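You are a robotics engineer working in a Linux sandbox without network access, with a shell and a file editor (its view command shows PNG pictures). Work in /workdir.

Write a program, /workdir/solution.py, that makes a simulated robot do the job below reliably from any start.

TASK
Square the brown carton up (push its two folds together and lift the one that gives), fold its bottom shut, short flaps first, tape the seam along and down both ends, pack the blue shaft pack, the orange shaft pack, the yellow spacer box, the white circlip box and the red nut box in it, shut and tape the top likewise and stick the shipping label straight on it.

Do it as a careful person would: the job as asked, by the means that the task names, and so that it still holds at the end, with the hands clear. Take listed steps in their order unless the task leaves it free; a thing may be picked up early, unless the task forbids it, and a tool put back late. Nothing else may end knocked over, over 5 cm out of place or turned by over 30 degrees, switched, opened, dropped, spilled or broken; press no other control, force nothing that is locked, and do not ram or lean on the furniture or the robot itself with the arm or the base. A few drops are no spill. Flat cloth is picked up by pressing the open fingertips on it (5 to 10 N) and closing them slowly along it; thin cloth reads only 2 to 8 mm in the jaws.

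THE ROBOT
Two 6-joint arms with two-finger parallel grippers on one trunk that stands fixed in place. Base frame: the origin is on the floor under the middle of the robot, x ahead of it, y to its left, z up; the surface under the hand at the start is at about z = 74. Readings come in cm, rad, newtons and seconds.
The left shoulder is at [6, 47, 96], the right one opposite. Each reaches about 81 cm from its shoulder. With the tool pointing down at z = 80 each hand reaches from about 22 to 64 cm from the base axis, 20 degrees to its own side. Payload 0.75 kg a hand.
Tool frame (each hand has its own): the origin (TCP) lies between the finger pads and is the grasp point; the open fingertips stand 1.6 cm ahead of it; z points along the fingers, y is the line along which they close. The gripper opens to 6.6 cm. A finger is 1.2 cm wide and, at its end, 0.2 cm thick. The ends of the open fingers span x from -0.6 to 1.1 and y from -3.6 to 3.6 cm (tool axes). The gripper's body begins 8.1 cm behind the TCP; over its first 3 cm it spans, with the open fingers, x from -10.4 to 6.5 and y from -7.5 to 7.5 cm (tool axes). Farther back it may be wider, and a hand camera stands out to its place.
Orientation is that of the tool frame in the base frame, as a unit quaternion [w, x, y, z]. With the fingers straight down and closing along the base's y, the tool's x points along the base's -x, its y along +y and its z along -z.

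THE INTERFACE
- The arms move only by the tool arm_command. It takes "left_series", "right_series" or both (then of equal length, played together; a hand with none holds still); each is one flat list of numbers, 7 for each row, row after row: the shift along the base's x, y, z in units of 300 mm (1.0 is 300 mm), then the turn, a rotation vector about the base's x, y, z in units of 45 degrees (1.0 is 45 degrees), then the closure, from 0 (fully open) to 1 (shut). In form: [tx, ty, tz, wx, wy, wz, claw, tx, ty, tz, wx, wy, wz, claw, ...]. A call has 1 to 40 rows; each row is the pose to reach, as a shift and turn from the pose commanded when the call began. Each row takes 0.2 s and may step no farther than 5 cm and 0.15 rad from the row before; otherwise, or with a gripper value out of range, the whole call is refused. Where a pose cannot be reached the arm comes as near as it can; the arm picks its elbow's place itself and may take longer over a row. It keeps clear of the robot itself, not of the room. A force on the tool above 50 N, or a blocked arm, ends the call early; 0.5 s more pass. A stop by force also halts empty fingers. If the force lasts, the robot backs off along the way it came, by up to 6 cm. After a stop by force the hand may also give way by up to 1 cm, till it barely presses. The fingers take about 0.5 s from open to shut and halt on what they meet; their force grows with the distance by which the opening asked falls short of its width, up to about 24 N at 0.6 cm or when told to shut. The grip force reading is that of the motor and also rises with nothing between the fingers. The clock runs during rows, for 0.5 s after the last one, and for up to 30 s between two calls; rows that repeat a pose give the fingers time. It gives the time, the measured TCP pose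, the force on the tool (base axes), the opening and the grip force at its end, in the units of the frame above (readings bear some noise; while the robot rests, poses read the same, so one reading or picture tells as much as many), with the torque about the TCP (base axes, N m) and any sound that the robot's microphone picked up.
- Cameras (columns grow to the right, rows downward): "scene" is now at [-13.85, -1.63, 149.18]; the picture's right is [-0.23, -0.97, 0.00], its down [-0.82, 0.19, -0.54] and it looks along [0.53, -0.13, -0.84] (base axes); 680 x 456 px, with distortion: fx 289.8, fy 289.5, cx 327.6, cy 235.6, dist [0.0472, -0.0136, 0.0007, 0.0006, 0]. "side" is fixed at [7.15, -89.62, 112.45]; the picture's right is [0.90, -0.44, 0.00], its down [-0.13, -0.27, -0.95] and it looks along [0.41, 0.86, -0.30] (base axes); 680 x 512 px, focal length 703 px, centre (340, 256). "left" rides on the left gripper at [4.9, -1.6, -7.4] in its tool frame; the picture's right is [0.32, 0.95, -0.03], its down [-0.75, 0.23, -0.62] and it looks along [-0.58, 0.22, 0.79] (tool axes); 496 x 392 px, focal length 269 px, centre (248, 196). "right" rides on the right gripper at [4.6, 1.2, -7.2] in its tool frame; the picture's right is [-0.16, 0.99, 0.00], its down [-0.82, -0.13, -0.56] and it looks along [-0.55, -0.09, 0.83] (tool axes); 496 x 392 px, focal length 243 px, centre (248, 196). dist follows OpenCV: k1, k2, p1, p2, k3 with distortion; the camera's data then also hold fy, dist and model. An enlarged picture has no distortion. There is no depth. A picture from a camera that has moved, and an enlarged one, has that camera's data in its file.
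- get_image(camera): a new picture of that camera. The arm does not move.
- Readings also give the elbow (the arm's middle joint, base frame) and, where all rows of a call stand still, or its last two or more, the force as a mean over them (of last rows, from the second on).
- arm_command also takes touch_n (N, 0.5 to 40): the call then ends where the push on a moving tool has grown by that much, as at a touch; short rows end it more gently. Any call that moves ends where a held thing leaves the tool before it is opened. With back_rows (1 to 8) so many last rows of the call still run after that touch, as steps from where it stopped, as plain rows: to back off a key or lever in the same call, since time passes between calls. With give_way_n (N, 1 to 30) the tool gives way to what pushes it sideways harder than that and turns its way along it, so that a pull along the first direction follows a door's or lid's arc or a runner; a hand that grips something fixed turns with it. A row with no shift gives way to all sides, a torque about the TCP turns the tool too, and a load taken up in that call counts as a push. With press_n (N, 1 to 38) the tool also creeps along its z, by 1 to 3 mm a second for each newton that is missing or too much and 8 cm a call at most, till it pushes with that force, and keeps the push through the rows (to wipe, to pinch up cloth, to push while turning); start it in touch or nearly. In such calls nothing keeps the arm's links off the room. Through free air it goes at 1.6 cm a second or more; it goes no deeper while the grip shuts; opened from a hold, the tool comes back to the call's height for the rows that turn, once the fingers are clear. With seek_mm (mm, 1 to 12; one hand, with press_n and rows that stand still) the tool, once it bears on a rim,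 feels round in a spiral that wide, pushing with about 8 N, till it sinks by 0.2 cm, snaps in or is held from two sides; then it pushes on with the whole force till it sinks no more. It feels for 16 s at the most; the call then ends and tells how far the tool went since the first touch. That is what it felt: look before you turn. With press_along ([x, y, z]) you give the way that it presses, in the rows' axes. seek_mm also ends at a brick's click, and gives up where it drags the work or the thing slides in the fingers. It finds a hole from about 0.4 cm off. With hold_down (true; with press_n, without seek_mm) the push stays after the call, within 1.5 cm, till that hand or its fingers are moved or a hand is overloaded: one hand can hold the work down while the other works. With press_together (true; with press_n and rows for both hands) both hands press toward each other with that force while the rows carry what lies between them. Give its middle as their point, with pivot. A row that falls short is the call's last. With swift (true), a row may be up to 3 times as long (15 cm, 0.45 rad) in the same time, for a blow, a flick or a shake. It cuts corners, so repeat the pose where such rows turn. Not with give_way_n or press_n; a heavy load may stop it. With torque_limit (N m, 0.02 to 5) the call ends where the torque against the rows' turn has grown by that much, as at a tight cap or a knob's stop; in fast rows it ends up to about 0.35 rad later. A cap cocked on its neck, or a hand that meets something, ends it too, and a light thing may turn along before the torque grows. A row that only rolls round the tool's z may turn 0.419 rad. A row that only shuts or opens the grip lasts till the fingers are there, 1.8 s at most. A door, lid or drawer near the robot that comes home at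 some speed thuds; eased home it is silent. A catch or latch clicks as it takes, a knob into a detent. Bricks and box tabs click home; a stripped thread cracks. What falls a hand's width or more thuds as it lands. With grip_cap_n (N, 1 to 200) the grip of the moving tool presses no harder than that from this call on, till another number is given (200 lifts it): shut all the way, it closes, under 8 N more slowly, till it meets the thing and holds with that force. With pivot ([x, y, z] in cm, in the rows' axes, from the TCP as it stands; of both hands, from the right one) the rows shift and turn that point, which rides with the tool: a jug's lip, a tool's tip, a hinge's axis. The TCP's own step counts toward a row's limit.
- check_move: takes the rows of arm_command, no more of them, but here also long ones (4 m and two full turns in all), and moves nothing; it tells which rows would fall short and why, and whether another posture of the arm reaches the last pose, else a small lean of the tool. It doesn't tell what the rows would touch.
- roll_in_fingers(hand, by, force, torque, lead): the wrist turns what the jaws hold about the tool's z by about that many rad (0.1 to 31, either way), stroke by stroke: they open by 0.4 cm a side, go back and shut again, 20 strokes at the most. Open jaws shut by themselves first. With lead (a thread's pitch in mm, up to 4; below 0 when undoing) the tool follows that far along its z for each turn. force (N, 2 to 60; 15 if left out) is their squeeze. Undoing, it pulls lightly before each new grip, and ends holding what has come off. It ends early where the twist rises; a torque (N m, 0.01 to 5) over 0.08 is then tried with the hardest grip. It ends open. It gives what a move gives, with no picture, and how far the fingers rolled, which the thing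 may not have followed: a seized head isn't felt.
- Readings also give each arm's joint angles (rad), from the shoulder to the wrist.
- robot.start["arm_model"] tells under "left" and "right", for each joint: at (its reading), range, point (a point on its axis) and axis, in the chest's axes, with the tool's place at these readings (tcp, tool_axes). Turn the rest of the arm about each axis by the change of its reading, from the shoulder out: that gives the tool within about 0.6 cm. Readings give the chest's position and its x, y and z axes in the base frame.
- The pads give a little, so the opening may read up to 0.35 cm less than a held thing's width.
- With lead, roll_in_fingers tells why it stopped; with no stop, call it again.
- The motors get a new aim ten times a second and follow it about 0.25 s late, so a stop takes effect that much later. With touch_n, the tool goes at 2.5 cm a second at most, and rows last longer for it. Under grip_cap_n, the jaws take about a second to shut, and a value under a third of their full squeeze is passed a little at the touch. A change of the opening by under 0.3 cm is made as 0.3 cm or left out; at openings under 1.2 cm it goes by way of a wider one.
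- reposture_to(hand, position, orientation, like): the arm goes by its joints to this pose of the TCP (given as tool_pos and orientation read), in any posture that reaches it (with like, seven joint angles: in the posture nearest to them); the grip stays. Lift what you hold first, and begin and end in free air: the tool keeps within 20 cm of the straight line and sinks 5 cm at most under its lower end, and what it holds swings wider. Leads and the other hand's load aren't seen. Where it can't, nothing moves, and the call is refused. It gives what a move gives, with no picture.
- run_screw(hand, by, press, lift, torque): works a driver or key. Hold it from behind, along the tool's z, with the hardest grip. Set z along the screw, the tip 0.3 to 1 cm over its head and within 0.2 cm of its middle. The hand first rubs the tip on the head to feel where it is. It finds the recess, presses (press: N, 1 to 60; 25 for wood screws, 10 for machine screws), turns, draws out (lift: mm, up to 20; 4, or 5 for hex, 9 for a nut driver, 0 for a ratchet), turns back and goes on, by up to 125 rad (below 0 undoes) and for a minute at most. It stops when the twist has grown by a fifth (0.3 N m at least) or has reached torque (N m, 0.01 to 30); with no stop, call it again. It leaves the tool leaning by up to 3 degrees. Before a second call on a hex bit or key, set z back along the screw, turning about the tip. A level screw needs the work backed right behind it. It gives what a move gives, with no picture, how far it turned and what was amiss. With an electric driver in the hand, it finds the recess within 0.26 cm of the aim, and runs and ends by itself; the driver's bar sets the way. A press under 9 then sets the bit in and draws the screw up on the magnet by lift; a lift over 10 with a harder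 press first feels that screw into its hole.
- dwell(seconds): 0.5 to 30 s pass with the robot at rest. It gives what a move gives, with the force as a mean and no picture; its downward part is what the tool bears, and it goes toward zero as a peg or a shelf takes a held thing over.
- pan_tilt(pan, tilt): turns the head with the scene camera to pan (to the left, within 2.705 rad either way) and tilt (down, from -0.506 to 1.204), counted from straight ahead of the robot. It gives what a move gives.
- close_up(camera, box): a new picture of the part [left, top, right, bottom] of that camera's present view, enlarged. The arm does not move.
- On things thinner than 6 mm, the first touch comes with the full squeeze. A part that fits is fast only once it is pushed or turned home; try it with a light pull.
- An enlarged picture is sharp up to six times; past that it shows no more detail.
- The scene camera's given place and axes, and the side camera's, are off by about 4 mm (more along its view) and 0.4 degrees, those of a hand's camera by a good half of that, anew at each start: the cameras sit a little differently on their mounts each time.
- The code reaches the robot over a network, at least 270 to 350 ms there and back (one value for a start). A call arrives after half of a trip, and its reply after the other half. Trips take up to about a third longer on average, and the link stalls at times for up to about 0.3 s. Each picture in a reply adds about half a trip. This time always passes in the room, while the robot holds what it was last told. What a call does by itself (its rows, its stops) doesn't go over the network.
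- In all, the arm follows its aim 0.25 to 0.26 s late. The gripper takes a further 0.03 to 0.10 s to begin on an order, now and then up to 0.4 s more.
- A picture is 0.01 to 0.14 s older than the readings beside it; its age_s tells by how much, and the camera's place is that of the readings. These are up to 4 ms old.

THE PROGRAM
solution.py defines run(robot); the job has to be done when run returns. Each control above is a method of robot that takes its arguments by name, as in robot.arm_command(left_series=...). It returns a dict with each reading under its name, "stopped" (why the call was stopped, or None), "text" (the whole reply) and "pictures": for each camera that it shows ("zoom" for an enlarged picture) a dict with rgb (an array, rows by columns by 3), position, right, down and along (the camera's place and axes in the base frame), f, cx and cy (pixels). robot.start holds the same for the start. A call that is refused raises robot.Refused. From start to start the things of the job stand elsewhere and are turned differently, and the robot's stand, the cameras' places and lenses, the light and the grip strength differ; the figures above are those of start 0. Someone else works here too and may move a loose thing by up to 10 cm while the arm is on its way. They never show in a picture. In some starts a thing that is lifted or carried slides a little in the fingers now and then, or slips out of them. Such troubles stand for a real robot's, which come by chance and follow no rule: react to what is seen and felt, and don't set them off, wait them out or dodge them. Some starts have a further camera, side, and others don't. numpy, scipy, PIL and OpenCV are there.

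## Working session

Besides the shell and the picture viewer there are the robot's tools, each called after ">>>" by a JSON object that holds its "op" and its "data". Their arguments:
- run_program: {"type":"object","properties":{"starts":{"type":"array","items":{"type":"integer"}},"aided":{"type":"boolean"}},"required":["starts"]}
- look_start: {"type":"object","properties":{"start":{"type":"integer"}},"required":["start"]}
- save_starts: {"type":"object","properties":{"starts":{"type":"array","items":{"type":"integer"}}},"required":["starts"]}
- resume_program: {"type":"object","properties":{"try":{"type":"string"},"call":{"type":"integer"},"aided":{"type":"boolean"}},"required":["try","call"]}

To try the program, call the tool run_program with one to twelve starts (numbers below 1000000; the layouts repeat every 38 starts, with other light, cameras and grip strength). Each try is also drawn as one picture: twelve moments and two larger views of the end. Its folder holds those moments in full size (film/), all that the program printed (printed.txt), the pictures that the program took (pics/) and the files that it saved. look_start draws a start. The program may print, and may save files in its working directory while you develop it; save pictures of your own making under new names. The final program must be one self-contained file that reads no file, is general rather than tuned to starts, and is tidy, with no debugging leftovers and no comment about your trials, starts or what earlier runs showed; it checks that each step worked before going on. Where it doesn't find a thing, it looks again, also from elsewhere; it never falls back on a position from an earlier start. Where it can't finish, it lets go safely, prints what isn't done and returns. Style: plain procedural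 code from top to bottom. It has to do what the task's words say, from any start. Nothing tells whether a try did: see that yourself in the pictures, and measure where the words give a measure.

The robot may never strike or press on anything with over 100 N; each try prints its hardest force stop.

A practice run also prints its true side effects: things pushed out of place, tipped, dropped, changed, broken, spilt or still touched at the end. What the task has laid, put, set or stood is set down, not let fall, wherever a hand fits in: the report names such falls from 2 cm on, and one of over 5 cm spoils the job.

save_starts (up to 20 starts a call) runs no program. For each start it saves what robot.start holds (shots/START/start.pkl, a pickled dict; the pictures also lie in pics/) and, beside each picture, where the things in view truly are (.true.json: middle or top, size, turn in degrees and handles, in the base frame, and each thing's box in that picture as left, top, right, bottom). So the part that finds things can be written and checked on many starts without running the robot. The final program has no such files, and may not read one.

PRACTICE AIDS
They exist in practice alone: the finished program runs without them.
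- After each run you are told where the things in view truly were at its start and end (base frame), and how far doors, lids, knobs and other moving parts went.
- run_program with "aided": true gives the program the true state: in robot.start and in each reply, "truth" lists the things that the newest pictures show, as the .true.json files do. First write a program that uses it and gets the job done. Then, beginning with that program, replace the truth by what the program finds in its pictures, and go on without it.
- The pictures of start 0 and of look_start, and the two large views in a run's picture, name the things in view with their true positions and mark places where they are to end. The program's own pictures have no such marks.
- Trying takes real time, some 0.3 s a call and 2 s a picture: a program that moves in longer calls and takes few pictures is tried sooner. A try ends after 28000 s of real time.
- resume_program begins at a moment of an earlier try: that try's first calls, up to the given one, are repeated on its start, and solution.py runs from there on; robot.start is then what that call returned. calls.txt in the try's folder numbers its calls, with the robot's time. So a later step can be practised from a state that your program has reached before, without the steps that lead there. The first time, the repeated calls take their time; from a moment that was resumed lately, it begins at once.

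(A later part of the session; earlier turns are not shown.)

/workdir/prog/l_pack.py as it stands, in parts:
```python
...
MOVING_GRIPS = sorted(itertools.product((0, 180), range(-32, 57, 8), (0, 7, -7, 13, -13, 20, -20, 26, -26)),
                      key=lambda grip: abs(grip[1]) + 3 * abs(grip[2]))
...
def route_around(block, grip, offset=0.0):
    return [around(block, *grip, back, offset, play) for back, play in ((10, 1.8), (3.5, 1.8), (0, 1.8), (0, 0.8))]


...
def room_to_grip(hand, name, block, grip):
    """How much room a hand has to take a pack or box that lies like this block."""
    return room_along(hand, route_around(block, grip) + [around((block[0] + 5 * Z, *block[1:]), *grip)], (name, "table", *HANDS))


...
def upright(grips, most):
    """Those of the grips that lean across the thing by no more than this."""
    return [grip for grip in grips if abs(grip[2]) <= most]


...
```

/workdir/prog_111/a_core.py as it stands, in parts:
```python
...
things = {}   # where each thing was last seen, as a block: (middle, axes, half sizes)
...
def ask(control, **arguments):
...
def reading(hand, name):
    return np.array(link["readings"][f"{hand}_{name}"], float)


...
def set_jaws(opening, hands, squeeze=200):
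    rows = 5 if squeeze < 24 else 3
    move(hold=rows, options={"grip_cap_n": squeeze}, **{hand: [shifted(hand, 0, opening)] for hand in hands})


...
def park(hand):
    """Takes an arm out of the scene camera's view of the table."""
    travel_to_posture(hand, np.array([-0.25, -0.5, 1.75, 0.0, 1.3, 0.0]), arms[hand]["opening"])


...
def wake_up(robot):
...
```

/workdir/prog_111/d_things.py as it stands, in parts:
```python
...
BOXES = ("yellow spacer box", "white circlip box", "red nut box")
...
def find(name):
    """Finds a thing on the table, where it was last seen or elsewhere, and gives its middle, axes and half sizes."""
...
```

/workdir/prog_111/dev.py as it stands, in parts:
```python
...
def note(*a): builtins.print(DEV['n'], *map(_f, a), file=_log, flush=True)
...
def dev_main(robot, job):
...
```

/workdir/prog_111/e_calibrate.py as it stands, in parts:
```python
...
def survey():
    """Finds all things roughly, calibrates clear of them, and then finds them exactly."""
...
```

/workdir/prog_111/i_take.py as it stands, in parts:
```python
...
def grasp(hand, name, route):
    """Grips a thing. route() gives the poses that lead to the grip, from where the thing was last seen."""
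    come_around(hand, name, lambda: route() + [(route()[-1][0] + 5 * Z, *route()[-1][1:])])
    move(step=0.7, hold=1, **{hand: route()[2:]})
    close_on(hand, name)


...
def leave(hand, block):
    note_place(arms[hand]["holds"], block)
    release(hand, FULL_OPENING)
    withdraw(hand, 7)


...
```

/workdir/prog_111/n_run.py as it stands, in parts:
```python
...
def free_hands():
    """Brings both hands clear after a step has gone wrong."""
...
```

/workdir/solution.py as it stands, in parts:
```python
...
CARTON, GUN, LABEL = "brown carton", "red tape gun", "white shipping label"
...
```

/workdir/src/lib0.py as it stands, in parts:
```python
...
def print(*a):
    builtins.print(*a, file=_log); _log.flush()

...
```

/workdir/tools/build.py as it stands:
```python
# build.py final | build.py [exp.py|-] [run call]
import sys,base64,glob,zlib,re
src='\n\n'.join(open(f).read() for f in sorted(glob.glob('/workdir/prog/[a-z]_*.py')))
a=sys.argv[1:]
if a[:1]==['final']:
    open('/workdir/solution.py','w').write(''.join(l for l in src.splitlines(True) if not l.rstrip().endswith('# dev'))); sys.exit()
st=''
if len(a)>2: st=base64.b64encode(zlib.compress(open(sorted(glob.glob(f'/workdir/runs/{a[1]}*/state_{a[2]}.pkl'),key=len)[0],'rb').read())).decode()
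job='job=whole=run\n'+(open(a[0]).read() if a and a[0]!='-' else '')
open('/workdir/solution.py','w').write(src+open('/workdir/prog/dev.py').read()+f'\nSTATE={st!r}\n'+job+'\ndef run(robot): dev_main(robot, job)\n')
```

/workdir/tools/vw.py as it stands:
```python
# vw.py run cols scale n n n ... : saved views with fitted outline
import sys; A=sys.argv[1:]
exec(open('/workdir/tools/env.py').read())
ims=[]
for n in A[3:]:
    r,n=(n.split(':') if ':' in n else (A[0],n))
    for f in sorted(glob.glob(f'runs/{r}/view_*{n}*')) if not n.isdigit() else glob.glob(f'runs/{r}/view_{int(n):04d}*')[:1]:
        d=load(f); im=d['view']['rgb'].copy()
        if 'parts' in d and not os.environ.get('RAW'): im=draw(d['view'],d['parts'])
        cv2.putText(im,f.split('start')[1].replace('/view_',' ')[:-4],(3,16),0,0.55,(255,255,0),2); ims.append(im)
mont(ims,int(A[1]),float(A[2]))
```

```bash
cd /workdir && RAW=1 python3 tools/vw.py 105_start4 3 0.7 139 433 529; grep -l -E 'lifted.* w (3\.89|3\.98|3\.99)$' runs/*/log.txt; for f in $(grep -l -E 'lifted.* w (3\.89|3\.98|3\.99)$' runs/*/log.txt); do grep -B8 -E 'lifted.* w (3\.89|3\.98|3\.99)$' $f | grep -E 'aside|plan|grip|trial|lifted' | cut -c1-170; grep SQUEEZES.= $(dirname $f)/solution.py; done
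```

```text
runs/088_start23/log.txt
runs/105_start4/log.txt
476 plan white circlip box (left (0 -8 -13) (-8.70 0 -1.70) -8)
481 grip white circlip box l p [23.85 31.99 74.46] dp [-0.03  0.12 -0.07] dR [0.1 0.1 0. ] F [ 4.2 -1.7  5.6] w 3.98
482 trial l p [23.69 32.08 76.37] dp [-0.19  0.21 -0.16] dR [ 0.5  0.3 -0.2] F [ 2.5 -1.6 -8.5] w 3.98
483 lifted l p [23.98 31.86 79.44] dp [ 0.1  -0.01 -0.09] dR [ 0.4 -0.1 -0.4] F [-0.2  0.4 -9. ] w 3.98
SQUEEZES = {**dict.fromkeys(PACKS, 20), **dict.fromkeys(BOXES, 12), GUN: 200}
164 lifted l p [41.57 10.14 81.16] dp [-0.12 -0.18  0.29] dR [-0.4 -0.2 -0.1] F [ 1.3 -2.1 -6.8] w 4.39
172 aside white circlip box left (0 0 13) [48.12  2.59 76.71] [38.   17.   76.71] 90.00
179 grip white circlip box l p [48.22  2.02 76.14] dp [ 0.21 -0.4   0.14] dR [-0.7 -0.6  0. ] F [0.  1.5 1.2] w 4.42
180 trial l p [48.    2.14 78.73] dp [-0.01 -0.29  0.74] dR [-0.5 -0.6 -0.1] F [ 4.2 -3.9 -3.6] w 4.21
181 lifted l p [48.    2.24 81.52] dp [-0.01 -0.19  0.53] dR [-0.1 -0.6 -0.1] F [-2.1  0.6 -5.5] w 3.99
590 grip white circlip box l p [36.74 16.15 75.92] dp [ 0.19 -0.14 -0.03] dR [ 0.  -0.3  0.1] F [-5.8  2.3  2.3] w 3.9
591 trial l p [36.77 16.03 78.38] dp [ 0.22 -0.27  0.42] dR [-0.3 -0.6 -0.3] F [ 6.2 -4.1 -5.9] w 3.9
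592 lifted l p [36.6  16.15 81.18] dp [ 0.05 -0.15  0.23] dR [-0.1 -0.4 -0.3] F [-0.8  0.8 -5.5] w 3.89
SQUEEZES = {**dict.fromkeys(PACKS, 20), **dict.fromkeys(BOXES, 12), GUN: 200}
```

View /workdir/v/a.png

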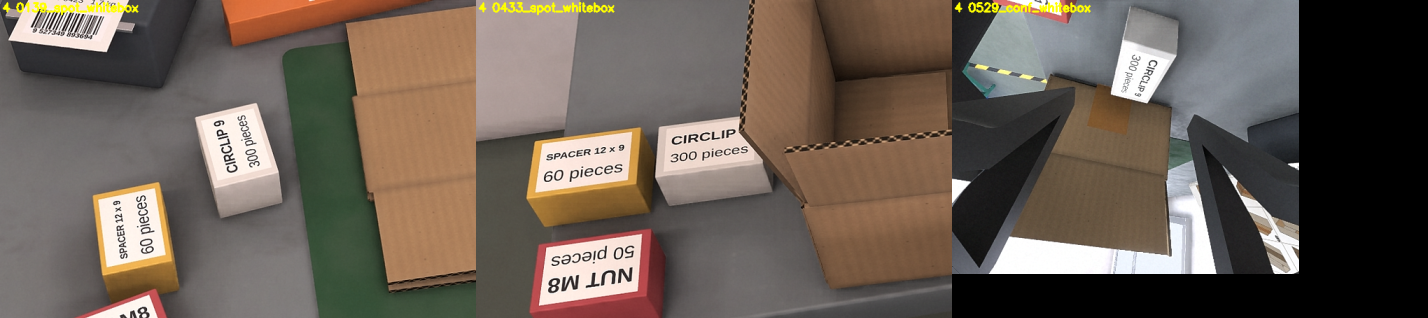

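```bash
cd /workdir && cat exp/go.py exp/one.py && cat > exp/sq.py <<'EOF'
def job(robot):
    wake_up(robot); survey()
    for name in BOXES:
        try:
            find(name)
            room, grip = max((min(room_to_grip('left', name, things[name], g), 0.5) - 0.001 * k, g) for k, g in enumerate(upright(MOVING_GRIPS, 7)))
            if room < -0.3: note('skip', name); continue
            grasp('left', name, lambda: route_around(things[name], grip))
            ws = []
            for f in (7, 9, 11, 13, 15, 18, 21, 200):
                set_jaws(0, ['left'], f); ask('dwell', seconds=2); ws.append((f, float(reading('left', 'width')), float(reading('left', 'finger_force'))))
            set_jaws(6.4, ['left']); set_jaws(0, ['left'], 7); ws.append(float(reading('left', 'width')))
            note('SQ', name, 2 * things[name][2][1], ws)
            leave('left', things[name]); park('left')
        except Trouble as t:
            note('T', str(t)); free_hands()
def run(robot): dev_main(robot, job)
EOF
python3 tools/build.py exp/sq.py
```

```text
def job(robot):
    DEV['allow']=DEV.get('troubles',0)+6
    whole(robot)
def job(robot):
    DEV['allow']=DEV.get('troubles',0)+1
    global dev_steps
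    old=dev_steps
    def dev_steps(steps):
        s=old(steps); return s[:1]+[(t,lambda: 1/0) for t,_ in s[1:]]
    whole(robot)
```

>>> {"op": "run_program", "data": {"starts": [4,23,52,46,26,66], "aided": true}}

```text
start 4: the program ran to its end; ended at 449 s after 216 calls; force stops 0; side effects: ct spacers broken; ct circlips broken; picture: runs/112_start4/film.png
truly, at the start (base frame, cm): brown carton middle [48.6, -19.8, 75.4], turned -90.0 degrees; blue shaft pack middle [65.5, -36.8, 76.4], turned 90.0 degrees; brown carton inside top [44.1, -19.8, 83.5], turned -90.0 degrees; orange shaft pack middle [64.5, -9.1, 76.4], turned 99.0 degrees; yellow spacer box middle [41.3, 10.6, 76.9], turned 6.0 degrees; white circlip box middle [47.6, 3.0, 76.9], turned 9.0 degrees; red nut box middle [32.8, 11.8, 76.9], turned -74.0 degrees; shipping label middle [61.3, 13.5, 82.5], turned -108.0 degrees; brown carton left bottom flap middle [39.9, -14.3, 76.0], turned to 0.0 degrees (shut 90.0, open 0.0); brown carton front bottom flap middle [39.5, -19.8, 75.4], turned to 0.0 degrees (shut 90.0, open 0.0); brown carton left wall middle [48.6, -14.3, 76.0], turned to 2.0 degrees (shut 90.0, open 0.0); label feeder middle [63.8, 12.7, 78.7], turned -108.0 degrees; brown carton back bottom flap middle [39.4, -35.8, 76.3], turned to 0.0 degrees (shut 90.0, open 0.0); brown carton left top flap middle [57.4, -14.4, 76.0], turned to 0.0 degrees (shut 90.0, open 0.0); brown carton back wall middle [48.5, -35.8, 76.3], turned to 178.0 degrees (shut 90.0, open 0.0); brown carton right bottom flap middle [39.7, -41.3, 75.6], turned to -0.0 degrees (shut 90.0, open 0.0)
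truly, at the end (base frame, cm): brown carton middle [48.7, -20.1, 75.4], turned -91.0 degrees; blue shaft pack middle [65.5, -36.8, 76.4], turned 90.0 degrees; brown carton inside top [44.2, -20.0, 83.5], turned -91.0 degrees; orange shaft pack middle [64.5, -9.1, 76.4], turned 99.0 degrees; yellow spacer box middle [41.3, 10.7, 76.9], turned 5.0 degrees; white circlip box middle [47.8, 2.9, 76.9], turned 9.0 degrees; red nut box middle [31.7, 20.6, 76.9], turned -81.0 degrees; shipping label middle [61.3, 13.5, 82.5], turned -108.0 degrees; brown carton right bottom flap middle [39.8, -41.5, 75.6], turned to -0.0 degrees (shut 90.0, open 0.0)
truly, parts that move: brown carton left bottom flap turns from 90 (shut) to 0 (open) degrees: 0 at the start, 0 to 0 on the way, 0 at the end; brown carton front bottom flap turns from 90 (shut) to 0 (open) degrees: 0 at the start, 0 to 0 on the way, 0 at the end; brown carton left wall turns from 90 (shut) to 0 (open) degrees: 2 at the start, 2 to 2 on the way, 2 at the end; brown carton back bottom flap turns from 90 (shut) to 0 (open) degrees: 0 at the start, 0 to 0 on the way, 0 at the end; brown carton left top flap turns from 90 (shut) to 0 (open) degrees: 0 at the start, 0 to 0 on the way, 0 at the end; brown carton back wall turns from 90 (shut) to 0 (open) degrees: 178 at the start, 178 to 178 on the way, 178 at the end; brown carton right bottom flap turns from 90 (shut) to 0 (open) degrees: -0 at the start, -0 to -0 on the way, -0 at the end; brown carton front top flap turns from 90 (shut) to 0 (open) degrees: 0 at the start, 0 to 0 on the way, -0 at the end

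start 23: the program ran to its end; ended at 509 s after 227 calls; force stops 0; side effects: none; picture: runs/112_start23/film.png
truly, at the start (base frame, cm): brown carton middle [35.7, -3.5, 74.0], turned -93.0 degrees; blue shaft pack middle [53.2, -27.7, 75.0], turned -88.0 degrees; brown carton inside top [31.3, -3.3, 82.2], turned -93.0 degrees; orange shaft pack middle [56.5, 6.9, 75.0], turned 76.0 degrees; yellow spacer box middle [31.8, 19.6, 75.6], turned 159.0 degrees; white circlip box middle [31.5, 32.9, 75.6], turned -97.0 degrees; red nut box middle [48.6, 15.9, 75.7], turned 86.0 degrees; shipping label middle [44.4, 34.0, 81.1], turned -86.0 degrees; brown carton back wall middle [35.0, -19.5, 74.9], turned to 178.0 degrees (shut 90.0, open 0.0); brown carton back bottom flap middle [25.9, -19.1, 74.9], turned to 0.0 degrees (shut 90.0, open 0.0); brown carton front bottom flap middle [26.6, -3.1, 74.0], turned to 0.0 degrees (shut 90.0, open 0.0); brown carton left wall middle [36.0, 2.0, 74.7], turned to 2.0 degrees (shut 90.0, open 0.0); brown carton back top flap middle [44.1, -19.9, 74.9], turned to 0.0 degrees (shut 90.0, open 0.0); brown carton front top flap middle [44.8, -3.9, 74.0], turned to 0.0 degrees (shut 90.0, open 0.0); brown carton left bottom flap middle [27.2, 2.4, 74.7], turned to 0.0 degrees (shut 90.0, open 0.0); brown carton right wall middle [34.7, -25.0, 74.3], turned to 2.0 degrees (shut 90.0, open 0.0)
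truly, at the end (base frame, cm): blue shaft pack middle [53.2, -27.7, 75.0], turned -88.0 degrees; brown carton inside top [31.6, -3.7, 82.2], turned -93.0 degrees; orange shaft pack middle [56.5, 6.9, 75.0], turned 76.0 degrees; yellow spacer box middle [31.8, 19.8, 75.6], turned 159.0 degrees; white circlip box middle [31.4, 32.9, 75.6], turned -97.0 degrees; red nut box middle [48.6, 15.8, 75.7], turned 86.0 degrees; shipping label middle [44.4, 34.0, 81.1], turned -86.0 degrees; red tape gun middle [38.9, -49.4, 76.5], turned 30.0 degrees
truly, parts that move: brown carton back wall turns from 90 (shut) to 0 (open) degrees: 178 at the start, 178 to 178 on the way, 178 at the end; brown carton back bottom flap turns from 90 (shut) to 0 (open) degrees: 0 at the start, 0 to 0 on the way, 0 at the end; brown carton front bottom flap turns from 90 (shut) to 0 (open) degrees: 0 at the start, 0 to 0 on the way, 0 at the end; brown carton left wall turns from 90 (shut) to 0 (open) degrees: 2 at the start, 2 to 2 on the way, 2 at the end; brown carton back top flap turns from 90 (shut) to 0 (open) degrees: 0 at the start, 0 to 0 on the way, 0 at the end; brown carton front top flap turns from 90 (shut) to 0 (open) degrees: 0 at the start, 0 to 0 on the way, 0 at the end; brown carton left bottom flap turns from 90 (shut) to 0 (open) degrees: 0 at the start, 0 to 0 on the way, 0 at the end; brown carton right wall turns from 90 (shut) to 0 (open) degrees: 2 at the start, 2 to 2 on the way, 2 at the end

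start 52: the program ran to its end; ended at 490 s after 225 calls; force stops 0; side effects: none; picture: runs/112_start52/film.png
truly, at the start (base frame, cm): brown carton middle [45.3, -5.0, 73.4], turned -94.0 degrees; blue shaft pack middle [61.6, 8.1, 74.4], turned -77.0 degrees; brown carton inside top [40.8, -4.7, 81.6], turned -94.0 degrees; orange shaft pack middle [65.4, -22.2, 74.4], turned -82.0 degrees; yellow spacer box middle [42.4, 28.3, 75.0], turned -28.0 degrees; white circlip box middle [39.8, 38.7, 75.0], turned -16.0 degrees; red nut box middle [29.1, 29.7, 75.0], turned 133.0 degrees; shipping label middle [63.6, 29.4, 80.5], turned -68.0 degrees; brown carton front bottom flap middle [36.1, -4.4, 73.4], turned to 0.0 degrees (shut 90.0, open 0.0); brown carton back bottom flap middle [35.1, -20.3, 74.3], turned to 0.0 degrees (shut 90.0, open 0.0); brown carton left bottom flap middle [36.9, 1.1, 74.1], turned to 0.0 degrees (shut 90.0, open 0.0); brown carton back wall middle [44.2, -20.9, 74.3], turned to 178.0 degrees (shut 90.0, open 0.0); brown carton left wall middle [45.6, 0.5, 74.1], turned to 2.0 degrees (shut 90.0, open 0.0); brown carton right bottom flap middle [35.2, -25.9, 73.7], turned to -0.0 degrees (shut 90.0, open 0.0); brown carton right wall middle [43.9, -26.5, 73.7], turned to 2.0 degrees (shut 90.0, open 0.0); brown carton front top flap middle [54.4, -5.6, 73.4], turned to 0.0 degrees (shut 90.0, open 0.0)
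truly, at the end (base frame, cm): brown carton middle [45.5, -5.4, 73.4], turned -94.0 degrees; blue shaft pack middle [61.6, 8.1, 74.4], turned -77.0 degrees; brown carton inside top [41.1, -5.1, 81.6], turned -94.0 degrees; orange shaft pack middle [65.4, -22.2, 74.4], turned -82.0 degrees; yellow spacer box middle [42.3, 28.2, 75.0], turned -28.0 degrees; white circlip box middle [39.9, 38.6, 75.0], turned -16.0 degrees; red nut box middle [29.0, 29.6, 75.0], turned 133.0 degrees; shipping label middle [63.6, 29.4, 80.5], turned -68.0 degrees
truly, parts that move: brown carton front bottom flap turns from 90 (shut) to 0 (open) degrees: 0 at the start, 0 to 0 on the way, 0 at the end; brown carton back bottom flap turns from 90 (shut) to 0 (open) degrees: 0 at the start, 0 to 0 on the way, 0 at the end; brown carton left bottom flap turns from 90 (shut) to 0 (open) degrees: 0 at the start, 0 to 0 on the way, 0 at the end; brown carton back wall turns from 90 (shut) to 0 (open) degrees: 178 at the start, 178 to 178 on the way, 178 at the end; brown carton left wall turns from 90 (shut) to 0 (open) degrees: 2 at the start, 2 to 2 on the way, 2 at the end; brown carton right bottom flap turns from 90 (shut) to 0 (open) degrees: -0 at the start, -0 to -0 on the way, -0 at the end; brown carton right wall turns from 90 (shut) to 0 (open) degrees: 2 at the start, 2 to 2 on the way, 2 at the end; brown carton front top flap turns from 90 (shut) to 0 (open) degrees: 0 at the start, 0 to 0 on the way, 0 at the end

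start 46: the program ran to its end; ended at 491 s after 224 calls; force stops 0; side effects: none; picture: runs/112_start46/film.png
truly, at the start (base frame, cm): brown carton middle [38.7, -18.4, 74.7], turned -90.0 degrees; blue shaft pack middle [63.4, -12.0, 75.7], turned -98.0 degrees; brown carton inside top [34.2, -18.4, 82.8], turned -90.0 degrees; orange shaft pack middle [62.7, -39.9, 75.7], turned -109.0 degrees; yellow spacer box middle [43.5, 11.8, 76.3], turned 3.0 degrees; white circlip box middle [45.2, 21.9, 76.3], turned -88.0 degrees; red nut box middle [33.9, 12.0, 76.3], turned 27.0 degrees; shipping label middle [58.5, 13.9, 81.8], turned -70.0 degrees; brown carton back wall middle [38.6, -34.4, 75.6], turned to 178.0 degrees (shut 90.0, open 0.0); brown carton back bottom flap middle [29.4, -34.4, 75.6], turned to 0.0 degrees (shut 90.0, open 0.0); brown carton front bottom flap middle [29.5, -18.4, 74.7], turned to 0.0 degrees (shut 90.0, open 0.0); brown carton back top flap middle [47.7, -34.5, 75.6], turned to 0.0 degrees (shut 90.0, open 0.0); brown carton left wall middle [38.7, -12.9, 75.3], turned to 2.0 degrees (shut 90.0, open 0.0); brown carton left bottom flap middle [29.9, -12.9, 75.3], turned to 0.0 degrees (shut 90.0, open 0.0); brown carton front top flap middle [47.8, -18.5, 74.7], turned to 0.0 degrees (shut 90.0, open 0.0); brown carton left top flap middle [47.4, -13.0, 75.3], turned to 0.0 degrees (shut 90.0, open 0.0)
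truly, at the end (base frame, cm): brown carton middle [38.7, -18.4, 74.7], turned -90.0 degrees; blue shaft pack middle [63.4, -12.0, 75.7], turned -98.0 degrees; brown carton inside top [34.2, -18.4, 82.8], turned -90.0 degrees; orange shaft pack middle [62.7, -39.9, 75.7], turned -109.0 degrees; yellow spacer box middle [43.5, 11.7, 76.3], turned 3.0 degrees; white circlip box middle [45.0, 22.0, 76.3], turned -87.0 degrees; red nut box middle [33.9, 12.1, 76.3], turned 27.0 degrees; shipping label middle [58.5, 13.9, 81.8], turned -70.0 degrees; red tape gun middle [48.0, -62.9, 77.2], turned -6.0 degrees
truly, parts that move: brown carton back wall turns from 90 (shut) to 0 (open) degrees: 178 at the start, 178 to 178 on the way, 178 at the end; brown carton back bottom flap turns from 90 (shut) to 0 (open) degrees: 0 at the start, 0 to 0 on the way, 0 at the end; brown carton front bottom flap turns from 90 (shut) to 0 (open) degrees: 0 at the start, 0 to 0 on the way, 0 at the end; brown carton back top flap turns from 90 (shut) to 0 (open) degrees: 0 at the start, 0 to 0 on the way, 0 at the end; brown carton left wall turns from 90 (shut) to 0 (open) degrees: 2 at the start, 2 to 2 on the way, 2 at the end; brown carton left bottom flap turns from 90 (shut) to 0 (open) degrees: 0 at the start, 0 to 0 on the way, 0 at the end; brown carton front top flap turns from 90 (shut) to 0 (open) degrees: 0 at the start, 0 to 0 on the way, 0 at the end; brown carton left top flap turns from 90 (shut) to 0 (open) degrees: 0 at the start, 0 to 0 on the way, 0 at the end

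start 26: the program ran to its end; ended at 385 s after 186 calls; force stops 0; side effects: none; picture: runs/112_start26/film.png
truly, at the start (base frame, cm): blue shaft pack middle [66.0, -14.9, 75.8], turned 107.0 degrees; brown carton inside top [35.0, -7.1, 82.9], turned -94.0 degrees; orange shaft pack middle [66.0, 17.5, 75.8], turned 0.0 degrees; yellow spacer box middle [42.8, 18.3, 76.4], turned -54.0 degrees; white circlip box middle [48.0, 26.4, 76.4], turned 93.0 degrees; red nut box middle [32.9, 30.2, 76.4], turned 121.0 degrees; shipping label middle [58.0, 26.8, 81.9], turned -82.0 degrees; brown carton front bottom flap middle [30.3, -6.8, 74.7], turned to 0.0 degrees (shut 90.0, open 0.0); label feeder middle [60.5, 27.2, 78.1], turned -82.0 degrees; brown carton left bottom flap middle [31.1, -1.3, 75.4], turned to 0.0 degrees (shut 90.0, open 0.0); brown carton left wall middle [39.8, -1.9, 75.4], turned to 2.0 degrees (shut 90.0, open 0.0); brown carton back bottom flap middle [29.3, -22.7, 75.7], turned to 0.0 degrees (shut 90.0, open 0.0); brown carton back wall middle [38.4, -23.3, 75.7], turned to 178.0 degrees (shut 90.0, open 0.0); brown carton front top flap middle [48.5, -8.0, 74.7], turned to 0.0 degrees (shut 90.0, open 0.0); brown carton left top flap middle [48.5, -2.4, 75.4], turned to 0.0 degrees (shut 90.0, open 0.0); brown carton back top flap middle [47.5, -23.9, 75.7], turned to 0.0 degrees (shut 90.0, open 0.0)
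truly, at the end (base frame, cm): brown carton middle [39.4, -7.6, 74.7], turned -94.0 degrees; blue shaft pack middle [66.0, -14.9, 75.8], turned 107.0 degrees; brown carton inside top [35.0, -7.3, 82.9], turned -94.0 degrees; orange shaft pack middle [66.0, 17.5, 75.8], turned 0.0 degrees; yellow spacer box middle [42.6, 18.2, 76.4], turned -55.0 degrees; white circlip box middle [48.0, 26.4, 76.4], turned 93.0 degrees; red nut box middle [37.5, 35.9, 76.4], turned 122.0 degrees; shipping label middle [58.0, 26.8, 81.9], turned -82.0 degrees
truly, parts that move: brown carton front bottom flap turns from 90 (shut) to 0 (open) degrees: 0 at the start, 0 to 0 on the way, 0 at the end; brown carton left bottom flap turns from 90 (shut) to 0 (open) degrees: 0 at the start, 0 to 0 on the way, 0 at the end; brown carton left wall turns from 90 (shut) to 0 (open) degrees: 2 at the start, 2 to 2 on the way, 2 at the end; brown carton back bottom flap turns from 90 (shut) to 0 (open) degrees: 0 at the start, 0 to 0 on the way, 0 at the end; brown carton back wall turns from 90 (shut) to 0 (open) degrees: 178 at the start, 178 to 178 on the way, 178 at the end; brown carton front top flap turns from 90 (shut) to 0 (open) degrees: 0 at the start, 0 to 0 on the way, 0 at the end; brown carton left top flap turns from 90 (shut) to 0 (open) degrees: 0 at the start, 0 to 0 on the way, 0 at the end; brown carton back top flap turns from 90 (shut) to 0 (open) degrees: 0 at the start, 0 to 0 on the way, 0 at the end

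start 66: the program ran to its end; ended at 501 s after 228 calls; force stops 0; side effects: ct spacers broken; ct circlips broken; ct nuts broken; picture: runs/112_start66/film.png
truly, at the start (base frame, cm): brown carton middle [41.9, 2.9, 74.5], turned -89.0 degrees; blue shaft pack middle [59.0, 10.3, 75.5], turned 95.0 degrees; brown carton inside top [37.5, 2.8, 82.6], turned -89.0 degrees; orange shaft pack middle [62.3, -17.7, 75.5], turned -96.0 degrees; yellow spacer box middle [39.1, 34.8, 75.9], turned 21.0 degrees; white circlip box middle [30.5, 29.1, 75.9], turned 78.0 degrees; red nut box middle [47.6, 24.7, 75.9], turned -15.0 degrees; shipping label middle [50.9, 36.1, 81.6], turned -89.0 degrees; label feeder middle [53.5, 36.1, 77.8], turned -89.0 degrees; brown carton front bottom flap middle [32.8, 2.7, 74.5], turned to 0.0 degrees (shut 90.0, open 0.0); brown carton back bottom flap middle [33.2, -13.3, 75.4], turned to 0.0 degrees (shut 90.0, open 0.0); brown carton left bottom flap middle [33.1, 8.2, 75.1], turned to 0.0 degrees (shut 90.0, open 0.0); brown carton back wall middle [42.3, -13.1, 75.4], turned to 178.0 degrees (shut 90.0, open 0.0); brown carton left wall middle [41.8, 8.4, 75.1], turned to 2.0 degrees (shut 90.0, open 0.0); brown carton right bottom flap middle [33.7, -18.8, 74.7], turned to -0.0 degrees (shut 90.0, open 0.0); brown carton right wall middle [42.4, -18.6, 74.7], turned to 2.0 degrees (shut 90.0, open 0.0)
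truly, at the end (base frame, cm): brown carton middle [42.1, 2.6, 74.5], turned -89.0 degrees; blue shaft pack middle [59.0, 10.3, 75.5], turned 95.0 degrees; brown carton inside top [37.7, 2.5, 82.6], turned -89.0 degrees; orange shaft pack middle [62.3, -17.7, 75.5], turned -96.0 degrees; yellow spacer box middle [39.0, 35.0, 75.9], turned 21.0 degrees; white circlip box middle [30.2, 29.2, 75.9], turned 77.0 degrees; red nut box middle [47.9, 24.6, 75.9], turned -15.0 degrees; shipping label middle [50.9, 36.1, 81.6], turned -89.0 degrees; red tape gun middle [46.3, -40.9, 77.0], turned -41.0 degrees
truly, parts that move: brown carton front bottom flap turns from 90 (shut) to 0 (open) degrees: 0 at the start, 0 to 0 on the way, 0 at the end; brown carton back bottom flap turns from 90 (shut) to 0 (open) degrees: 0 at the start, 0 to 0 on the way, 0 at the end; brown carton left bottom flap turns from 90 (shut) to 0 (open) degrees: 0 at the start, 0 to 0 on the way, 0 at the end; brown carton back wall turns from 90 (shut) to 0 (open) degrees: 178 at the start, 178 to 178 on the way, 178 at the end; brown carton left wall turns from 90 (shut) to 0 (open) degrees: 2 at the start, 2 to 2 on the way, 2 at the end; brown carton right bottom flap turns from 90 (shut) to 0 (open) degrees: -0 at the start, -0 to -0 on the way, -0 at the end; brown carton right wall turns from 90 (shut) to 0 (open) degrees: 2 at the start, 2 to 2 on the way, 2 at the end; brown carton front top flap turns from 90 (shut) to 0 (open) degrees: 0 at the start, 0 to 0 on the way, 0 at the end
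```

```bash
cd /workdir && for s in 4 23 52 46 26 66; do echo == $s; grep -E ' (SQ|skip|T) ' runs/112_start$s/log.txt | sed 's/\.00//g' | cut -c1-260; done
```

```text
== 4
162 SQ yellow spacer box 4.59 ((7 4.63 6.90) (9 4.63 6.70) (11 4.52 8.70) (13 4.26 10.20) (15 3.89 13.50) (18 3.56 15.60) (21 3.24 17.60) (200 2.22 32.60) 2.31)
193 SQ white circlip box 4.69 ((7 4.58 6.40) (9 4.58 5.80) (11 4.06 8.90) (13 3.73 11.40) (15 3.34 12.90) (18 2.91 15.10) (21 2.42 18.10) (200 2.17 32.70) 2.27)
206 T the red nut box was moved
== 23
165 SQ yellow spacer box 4.98 ((7 4.91 7) (9 4.91 8) (11 4.89 10) (13 4.89 13.40) (15 4.89 12.60) (18 4.89 15.10) (21 4.89 15.30) (200 4.84 26.20) 4.94)
194 SQ white circlip box 4.93 ((7 4.89 6.60) (9 4.89 7.60) (11 4.86 10.50) (13 4.86 12.80) (15 4.86 12.90) (18 4.84 16) (21 4.84 16.20) (200 4.78 25.70) 4.89)
223 SQ red nut box 5.03 ((7 4.94 7) (9 4.91 7.40) (11 4.89 10.30) (13 4.89 13.30) (15 4.89 13.30) (18 4.89 15.80) (21 4.89 16.10) (200 4.84 25.80) 4.91)
== 52
163 SQ yellow spacer box 5.15 ((7 5.14 7.70) (9 5.14 7.70) (11 5.14 9.70) (13 5.14 12.20) (15 5.14 14.70) (18 5.14 14.80) (21 5.11 19.70) (200 5.11 24.80) 5.18)
192 SQ white circlip box 5.15 ((7 5.14 6.90) (9 5.14 7.40) (11 5.14 9.20) (13 5.11 12.10) (15 5.11 14.70) (18 5.11 14.20) (21 5.07 19.50) (200 5.07 24) 5.14)
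221 SQ red nut box 5.19 ((7 5.14 7.40) (9 5.14 7.60) (11 5.14 10.10) (13 5.14 12.80) (15 5.14 14.70) (18 5.14 15) (21 5.11 19.80) (200 5.11 24.80) 5.14)
== 46
161 SQ yellow spacer box 4.73 ((7 4.71 6.30) (9 4.71 7.10) (11 4.69 9.50) (13 4.67 12.40) (15 4.67 12.90) (18 4.67 15.40) (21 4.65 19) (200 4.60 31.70) 4.69)
191 SQ white circlip box 4.76 ((7 4.67 7.80) (9 4.67 7.30) (11 4.67 9.20) (13 4.65 12.70) (15 4.65 12.30) (18 4.62 15.40) (21 4.60 19.30) (200 4.49 29.30) 4.60)
220 SQ red nut box 4.83 ((7 4.69 8.40) (9 4.69 8.30) (11 4.69 9.60) (13 4.67 12.30) (15 4.67 12.80) (18 4.67 15.90) (21 4.65 19.30) (200 4.60 31.20) 4.69)
== 26
163 SQ yellow spacer box 5.20 ((7 5.15 4.40) (9 5.12 8.70) (11 5.12 8.80) (13 5.10 12.80) (15 5.10 12.60) (18 5.10 15.70) (21 5.08 19.60) (200 5.03 31.60) 5.12)
168 skip white circlip box
176 T the red nut box was moved
== 66
165 SQ yellow spacer box 5.01 ((7 5.16 7.50) (9 5.16 7.70) (11 5.13 9.10) (13 5.10 12.10) (15 5.10 12.30) (18 5.10 16.20) (21 5.08 19.30) (200 4.61 27.30) 4.70)
195 SQ white circlip box 5.06 ((7 5.13 6.70) (9 5.13 6.80) (11 5.05 8.50) (13 4.70 10.50) (15 4.47 11.70) (18 4.03 15.20) (21 3.68 17.40) (200 2.46 31.20) 2.55)
224 SQ red nut box 5.08 ((7 5.34 6.10) (9 5.34 6.10) (11 5.31 8.70) (13 5.28 12.40) (15 5.25 14.20) (18 5.19 15.30) (21 5.05 17.10) (200 3.92 27.10) 4.18)
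```

```bash
cd /workdir && cat > tools/boxstat.py <<'EOF'
import glob,re,os,numpy as np,sys
rows=[]
for f in sorted(glob.glob('runs/*/log.txt')):
    d=os.path.dirname(f)
    try: src=open(d+'/solution.py').read()
    except: continue
    m=re.search(r'fromkeys\(BOXES, (\d+)\), GUN: 200',src)
    sq=int(m.group(1)) if m else 0
    if not m and int(d[5:8])<112: continue
    cur=None
    for l in open(f):
        m=re.match(r'(\d+) plan (\w+) \w+ box \((\w+) \((\S+) (\S+) (\S+)\)',l)
        if m: cur=dict(run=d[5:],n=m.group(1),name=m.group(2),hand=m.group(3)[0],slant=int(m.group(5)),side=int(m.group(6)),sq=sq)
        m=re.match(r'\d+ lifted . p \[.*?\] dp \[(.*?)\].* F \[(.*?)\] w (\S+)',l)
        if m and cur: cur['F']=float(m.group(2).split()[2]); cur['dz']=float(m.group(1).split()[2])
        m=re.match(r'\d+ in hand (\w+) \w+ box \[(.*?)\] (\S+) (\S+)',l)
        if m and cur and 'F' in cur:
            v=list(map(float,m.group(2).split())); cur.update(v=v,ag=float(m.group(3)),seen=float(m.group(4))); rows.append(cur); cur=None
for sq in sorted({r['sq'] for r in rows}):
    R=[r for r in rows if r['sq']==sq]; print('squeeze',sq,len(R),'slant32:',sum(r['slant']==32 for r in R))
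    for r in R:
        if (abs(r['v'][4])>4 or r['v'][2]<-0.45) and r['ag']>0.8: print('  ',r['run'],r['n'],r['name'],r['hand'],r['slant'],r['side'],'F',r['F'],r['dz'],r['v'][0],r['v'][2],r['v'][4],r['ag'])
for n in ('yellow','white','red'): print(n,np.percentile([r['F'] for r in rows if r['name']==n],[0,10,50,90,100]))
EOF
python3 tools/boxstat.py; grep -h -B6 'left the tool' runs/1[01]*/log.txt | grep -E 'grip (yellow|white|red nut)|left the tool' | grep -A1 'grip ' | cut -c1-160
```

```text
squeeze 7 91 slant32: 32
   109_start18 558 yellow l 24 7 F -11.7 -0.18 0.32 0.02 5.49 0.99
   109_start22 477 yellow l 32 0 F -10.3 -0.3 -0.04 -0.3 -24.67 0.99
   109_start22 520 red l 32 -7 F -9.9 -0.12 0.08 -1.09 -24.15 1.0
   109_start4 506 yellow l 0 0 F -7.7 0.12 -0.02 -1.94 0.68 0.98
   110_start32 495 white l -8 0 F -7.2 0.05 0.13 -0.56 -2.83 1.0
   111_start52 585 yellow l 32 0 F -12.0 -0.47 0.6 -1.48 -50.78 1.0
   111_start66 494 yellow l 32 0 F -9.9 -0.23 0.14 -0.74 2.74 1.0
squeeze 12 78 slant32: 23
   096_start36 513 yellow l -8 0 F -9.3 -0.28 0.2 0.27 -4.05 1.0
   105_start4 579 white l 32 0 F -5.5 0.23 0.06 0.11 -4.39 0.82
yellow [-13.7  -11.62  -8.8   -6.88  -3.5 ]
white [-10.2   -9.3   -7.85  -6.15  -4.8 ]
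red [-12.3  -11.12  -9.    -7.46  -2.2 ]
163 grip yellow spacer box l p [29.41 11.63 74.63] dp [0.23 0.05 0.1 ] dR [ 0.1 -0.2 -0.1] F [-2.6  2.1 12.7] w 5.45
165 ! (stopped in row 4 (left hand): the held thing left the tool; the commanded pose is now the measured one)
--
190 grip yellow spacer box l p [28.84 12.65 74.09] dp [ 0.16  0.21 -0.21] dR [ 0.2 -0.1 -0.1] F [ 0.9 -3.1  3. ] w 5.05
193 ! (stopped in row 20 (left hand): the held thing left the tool; the commanded pose is now the measured one)
--
505 grip red nut box l p [29.23 29.45 74.21] dp [ 0.12 -0.3   0.04] dR [-0.4 -0.2 -0.2] F [-5.9  2.5  2.7] w 5.13
508 ! (stopped in row 5 (left hand): the held thing left the tool; the commanded pose is now the measured one)
--
149 grip white circlip box l p [50.36 10.42 74.53] dp [-0.04  0.27 -0.28] dR [ 0.5 -0.   0. ] F [ 3.7 -5.5  5.4] w 5.26
155 ! (stopped in row 7 (left hand): the held thing left the tool; the commanded pose is now the measured one)
--
417 grip yellow spacer box l p [34.52 20.32 76.27] dp [-0.04 -0.16  0.02] dR [-0.1 -0.1 -0.1] F [-5.7  6.6  5.2] w 5.47
420 ! (stopped in row 27 (left hand): the held thing left the tool; the commanded pose is now the measured one)
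--
221 grip yellow spacer box l p [47.28 11.58 74.53] dp [ 0.11  0.24 -0.24] dR [ 0.4  0.2 -0.2] F [-6.4  7.1  3.8] w 5.38
224 ! (stopped in row 11 (left hand): the held thing left the tool; the commanded pose is now the measured one)
--
166 grip white circlip box l p [48.43 26.41 75.63] dp [ 0.01 -0.07 -0.02] dR [-0.2 -0.   0.2] F [ 1.5 -1.1  7.5] w 5.95
167 ! (stopped in row 6 (left hand): the held thing left the tool; the commanded pose is now the measured one)
--
494 grip white circlip box l p [32.79 29.63 74.25] dp [-0.13 -0.   -0.16] dR [-0.3  0.1 -0.2] F [-4.3  2.8  3.9] w 4.67
497 ! (stopped in row 5 (left hand): the held thing left the tool; the commanded pose is now the measured one)
--
523 grip yellow spacer box l p [53.05 26.66 75.16] dp [ 0.25 -0.05  0.02] dR [-0.2 -0.2 -0.1] F [-9.5  5.5  2.8] w 5.27
526 ! (heard: thud stopped in row 17 (left hand): the held thing left the tool; the commanded pose is now the measured one)
--
544 grip red nut box l p [27.78 38.8  75.13] dp [-0.15  0.06 -0.04] dR [ 0.3 -0.  -0.1] F [2.5 0.  3.5] w 5.16
546 ! (stopped in row 4 (left hand): the held thing left the tool; the commanded pose is now the measured one)
```

```bash
cd /workdir && cat > tools/dropstat.py <<'EOF'
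import glob,re,os,numpy as np,sys,collections
cnt=collections.Counter(); starts=collections.defaultdict(set)
for f in sorted(glob.glob('runs/*/log.txt')):
    d=os.path.dirname(f)
    try: src=open(d+'/solution.py').read()
    except: continue
    m=re.search(r'fromkeys\(BOXES, (\d+)\), GUN: 200',src)
    if not m and int(d[5:8])<112: continue
    sq=int(m.group(1)) if m else 0; cur=None
    for l in open(f):
        m=re.match(r'(\d+) (plan|aside) (\w+) \w+ (box|pack) \(?(\w+) \((\S+) (\S+) (\S+)\)',l)
        if m: cur=[d[5:],m.group(1),m.group(2),m.group(3),m.group(4),m.group(7),m.group(8)]
        if ' SHIFT' in l and cur: cur[6]='0'
        if re.match(r'\d+ (grip red tape|draw|CKPT)',l): cur=None
        m=re.match(r'\d+ (trial|lifted) . p \[.*?\] dp \[(.*?)\].* F \[(.*?)\] w (\S+)',l)
        if m and cur:
            cur.append(m.group(3).split()[2])
            if m.group(1)=='trial': cnt[sq,cur[4],abs(int(cur[6]))>7]+=1; starts[sq].add(int(d.split('start')[1].split('_')[0]))
        if 'left the tool' in l and ' ! ' in l and cur: print(sq,*cur,l[:50].strip())
print(cnt); print({k:sorted(v) for k,v in starts.items()})
EOF
python3 tools/dropstat.py; grep -A3 -E 'grip (yellow|white|red nut)' runs/111_start66/log.txt runs/109_start4/log.txt | grep -v strength | cut -c1-170
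```

```text
12 096_start15 812 plan white box -8 0 -9. 820 ! (stopped in row 4 (left hand): the held thin
12 096_start28 386 aside red box -16 13 -6.4 -6.5 397 ! (stopped in row 7 (left hand): the held thin
12 097_start15 390 aside red box 8 -26 397 ! (stopped in row 5 (left hand): the held thin
12 097_start23 474 plan orange pack 16 0 -10.6 482 ! (stopped in row 4 (left hand): the held thin
12 097_start23 474 plan orange pack 16 0 -10.6 483 ! (stopped in row 1 (left hand): the held thin
12 105_start13 157 aside yellow box 24 13 -8.9 165 ! (stopped in row 4 (left hand): the held thin
12 105_start13 183 aside yellow box 0 -7 -9.7 -8. 193 ! (stopped in row 20 (left hand): the held thi
12 105_start14 499 plan red box 8 0 -10.6 -9.9 508 ! (stopped in row 5 (left hand): the held thin
7 109_start11 142 aside white box 0 -13 -6.1 -6.4 155 ! (stopped in row 7 (left hand): the held thin
7 109_start18 411 aside yellow box 0 20 -11. -11.1 420 ! (stopped in row 27 (left hand): the held thi
7 109_start27 215 aside yellow box 8 13 -11.9 -12.2 224 ! (stopped in row 11 (left hand): the held thi
7 110_start26 159 aside white box 0 26 164 ! (stopped in row 7 (left hand): the held thin
7 110_start26 159 aside white box 0 26 167 ! (stopped in row 6 (left hand): the held thin
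7 110_start35 488 plan white box -8 0 -7.1 -7.6 497 ! (stopped in row 5 (left hand): the held thin
7 110_start44 517 plan yellow box 24 -13 -8.2 -9. 526 ! (heard: thud stopped in row 17 (left hand):
7 111_start26 159 aside white box 0 0 164 ! (stopped in row 7 (left hand): the held thin
7 111_start66 538 plan red box 8 0 -11.1 546 ! (stopped in row 4 (left hand): the held thin
Counter({(7, 'box', False): 165, (12, 'box', False): 157, (7, 'pack', False): 38, (12, 'pack', False): 37, (7, 'pack', True): 32, (12, 'box', True): 21, (12, 'pack', True): 19, (7, 'box', True): 6})
{12: [0, 1, 2, 3, 4, 5, 6, 7, 8, 9, 10, 11, 12, 13, 14, 15, 16, 19, 20, 21, 23, 25, 26, 28, 33, 36], 7: [4, 11, 17, 18, 22, 24, 25, 26, 27, 29, 30, 31, 32, 34, 35, 37, 44, 46, 48, 49, 50, 51, 52, 53, 54, 57, 64, 66, 70]}
runs/111_start66/log.txt:403 grip red nut box l p [47.55 24.87 75.17] dp [ 0.03  0.09 -0.13] dR [ 0.1 -0.1 -0. ] F [ 2.8 -1.7  3.2] w 5.6
runs/111_start66/log.txt-404 shifted l p [47.09 22.61 75.23] dp [ 0.08 -0.24 -0.08] dR [-0.2 -0.1  0.1] F [-8.5  6.7  1.1] w 5.6
runs/111_start66/log.txt-409 spotted red nut box scene 1.00 0.64 [47.31 22.61 75.95] -13.20 err [-0.1   0.01  0.01] -0.20
runs/111_start66/log.txt-411 spotted red nut box left 1.00 0.95 [47.44 22.41 75.95] -13.00 err [ 0.03 -0.19  0.01] 0.00
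--
runs/111_start66/log.txt:415 grip red nut box l p [46.8  22.5  74.88] dp [-0.25 -0.09 -0.27] dR [-0.   0.4 -0.1] F [-1.4  0.3  5.8] w 5.16
runs/111_start66/log.txt-416 trial l p [46.61 22.44 76.99] dp [-0.43 -0.15 -0.16] dR [ 0.   0.8 -0.2] F [ 1.5 -0.5 -8. ] w 5.16
runs/111_start66/log.txt-417 lifted l p [46.93 22.38 80.08] dp [-0.11 -0.21 -0.07] dR [0.1 0.2 0.1] F [-0.1  0.5 -8.3] w 5.16
--
runs/111_start66/log.txt:500 grip yellow spacer box l p [40.15 34.75 75.15] dp [ 0.16 -0.16 -0.02] dR [-0.3 -0.2 -0.2] F [-5.2  2.2  5.3] w 5.16
runs/111_start66/log.txt-501 trial l p [40.13 34.94 77.08] dp [ 0.15  0.04 -0.09] dR [ 0.1 -0.   0.4] F [ 6.4 -4.1 -9.8] w 5.16
runs/111_start66/log.txt-502 lifted l p [40.03 34.9  79.94] dp [ 0.04 -0.01 -0.23] dR [ 0.2  0.4 -0. ] F [-1.1  0.8 -9.9] w 5.16
--
runs/111_start66/log.txt:522 grip white circlip box l p [30.42 28.74 75.19] dp [-0.12 -0.1  -0.01] dR [-0.1 -0.2 -0.2] F [0.2 0.4 3.3] w 5.1
runs/111_start66/log.txt-523 trial l p [30.23 28.85 77.1 ] dp [-0.31  0.01 -0.1 ] dR [ 0.2  0.3 -0.4] F [-2.1  0.7 -9.8] w 5.1
runs/111_start66/log.txt-524 lifted l p [30.41 28.7  80.15] dp [-0.14 -0.14 -0.05] dR [-0.1  0.2 -0.4] F [-1.6  0.  -9. ] w 5.1
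--
runs/111_start66/log.txt:544 grip red nut box l p [27.78 38.8  75.13] dp [-0.15  0.06 -0.04] dR [ 0.3 -0.  -0.1] F [2.5 0.  3.5] w 5.16
runs/111_start66/log.txt-545 trial l p [27.68 38.73 77.2 ] dp [-0.24 -0.01  0.03] dR [ 0.2  0.6 -0.4] F [ -1.8  -0.5 -11.1] w 5.16
runs/111_start66/log.txt-546 ! (stopped in row 4 (left hand): the held thing left the tool; the commanded pose is now the measured one)
--
runs/111_start66/log.txt:568 grip red nut box l p [27.74 38.76 75.05] dp [-0.13  0.05 -0.12] dR [ 0.3 -0.1 -0.1] F [ 2.9 -0.1  4.4] w 5.13
runs/111_start66/log.txt-569 trial l p [27.74 38.66 77.07] dp [-0.13 -0.05 -0.09] dR [ 0.2  0.6 -0.4] F [  0.9   0.8 -10.4] w 5.13
runs/111_start66/log.txt-570 lifted l p [27.86 38.66 80.09] dp [-0.01 -0.05 -0.08] dR [ 0.2  0.1 -0.3] F [ 0.8  0.3 -9.4] w 5.13
--
runs/109_start4/log.txt:147 grip red nut box l p [33.23 11.84 75.51] dp [-0.13  0.22 -0.31] dR [ 0.3 -0.  -0.1] F [ 2.3 -3.2  2.7] w 4.75
runs/109_start4/log.txt-148 trial l p [33.48 11.72 77.81] dp [ 0.13  0.11 -0.01] dR [-0.2  0.1 -0.1] F [-1.2  0.5 -7.7] w 4.71
runs/109_start4/log.txt-149 lifted l p [33.57 11.62 80.87] dp [0.21 0.01 0.04] dR [-0.1  0.1 -0. ] F [-0.1  1.2 -6.5] w 4.71
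--
runs/109_start4/log.txt:163 grip yellow spacer box l p [41.47 10.4  75.45] dp [-0.27  0.04 -0.3 ] dR [-0.   0.1  0.1] F [ 4.7 -2.7  4.2] w 4.62
runs/109_start4/log.txt-164 trial l p [41.46 10.31 77.8 ] dp [-0.27 -0.05  0.05] dR [-0.   0.3 -0.1] F [-0.5  1.1 -7.2] w 4.62
runs/109_start4/log.txt-165 lifted l p [41.65 10.1  80.76] dp [-0.08 -0.27  0.01] dR [-0.2  0.2 -0.1] F [-0.8  0.8 -7.3] w 4.62
--
runs/109_start4/log.txt:180 grip white circlip box l p [48.12  2.47 75.91] dp [ 0.11 -0.14  0.05] dR [-0.3 -0.2 -0. ] F [-3.8  3.   3.1] w 4.8
runs/109_start4/log.txt-181 trial l p [47.93  2.43 78.31] dp [-0.09 -0.18  0.45] dR [-0.3 -0.2 -0.2] F [-1.1  1.6 -6.2] w 4.62
runs/109_start4/log.txt-182 lifted l p [47.86  2.42 81.31] dp [-0.16 -0.19  0.44] dR [-0.4 -0.2 -0.2] F [-1.5  1.7 -6.1] w 4.62
--
runs/109_start4/log.txt:512 grip yellow spacer box l p [37.58 24.26 75.56] dp [-0.38 -0.01 -0.25] dR [ 0.2  0.2 -0.1] F [-3.6  2.6  2.2] w 4.65
runs/109_start4/log.txt-513 trial l p [37.81 24.07 77.92] dp [-0.15 -0.2   0.12] dR [-0.   0.2 -0.5] F [ 0.9 -0.8  0. ] w 4.6
runs/109_start4/log.txt-514 lifted l p [37.91 24.07 80.93] dp [-0.04 -0.2   0.12] dR [-0.3 -0.1 -0.2] F [-0.5  0.6 -7.7] w 4.55
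--
runs/109_start4/log.txt:533 grip white circlip box l p [46.46 24.36 75.62] dp [ 0.27 -0.14 -0.19] dR [ 0.2 -0.1 -0.1] F [-6.9  3.6  2.2] w 4.58
runs/109_start4/log.txt-534 trial l p [46.63 24.17 78.2 ] dp [ 0.44 -0.33  0.39] dR [-0.  -0.8 -0.1] F [ 5.5 -1.4 -6.7] w 4.58
runs/109_start4/log.txt-535 lifted l p [46.29 24.23 81.05] dp [ 0.11 -0.27  0.23] dR [-0.1 -0.6 -0.2] F [ 0.2 -0.5 -7.3] w 4.58
--
runs/109_start4/log.txt:554 grip red nut box l p [29.99 23.07 75.59] dp [ 0.14 -0.06 -0.23] dR [ 0.3 -0.1  0.2] F [-4.9  1.6  2.7] w 4.62
runs/109_start4/log.txt-555 trial l p [30.06 22.9  77.83] dp [ 0.21 -0.22  0.02] dR [-0.1 -0.6 -0.5] F [ 4.6 -1.3 -7.5] w 4.62
runs/109_start4/log.txt-556 lifted l p [29.84 23.05 80.78] dp [-0.01 -0.07 -0.04] dR [ 0.1 -0.2 -0.2] F [-0.8 -0.8 -7.6] w 4.62
```

```bash
cd /workdir && ls runs/109_start4/state_* | head -30 | tr '\n' ' '; cat > exp/sq2.py <<'EOF'
def job(robot):
    for name, fs in zip(BOXES, ((8, 9, 10, 11), (7, 8, 9), (9, 10, 11, 12, 13))):
        try:
            find(name)
            room, grip = max((min(room_to_grip('left', name, things[name], g), 0.5) - 0.001 * k, g) for k, g in enumerate(upright(MOVING_GRIPS, 7)))
            grasp('left', name, lambda: route_around(things[name], grip))
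            ws = []
            for f in fs:
                set_jaws(6.0, ['left']); set_jaws(0, ['left'], f); w = float(reading('left', 'width')); ask('dwell', seconds=5); ws.append((f, w, float(reading('left', 'width')), float(reading('left', 'finger_force'))))
            set_jaws(6.4, ['left']); set_jaws(0, ['left'], 7); ws.append(float(reading('left', 'width')))
            note('SQ', name, 2 * things[name][2][1], ws)
            leave('left', things[name]); park('left')
        except Trouble as t:
            note('T', str(t)); free_hands()
def run(robot): dev_main(robot, job)
EOF
python3 tools/build.py exp/sq2.py 109_start4 $(ls runs/109_start4/state_* | sed 's/.*state_//;s/.pkl//' | sort -n | head -1)
```

```text
runs/109_start4/state_137.pkl runs/109_start4/state_190.pkl runs/109_start4/state_242.pkl runs/109_start4/state_255.pkl runs/109_start4/state_256.pkl runs/109_start4/state_268.pkl runs/109_start4/state_289.pkl runs/109_start4/state_394.pkl runs/109_start4/state_407.pkl runs/109_start4/state_423.pkl runs/109_start4/state_432.pkl runs/109_start4/state_468.pkl runs/109_start4/state_504.pkl runs/109_start4/state_525.pkl runs/109_start4/state_546.pkl runs/109_start4/state_567.pkl runs/109_start4/state_579.pkl runs/109_start4/state_597.pkl runs/109_start4/state_702.pkl runs/109_start4/state_703.pkl runs/109_start4/state_737.pkl 
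```

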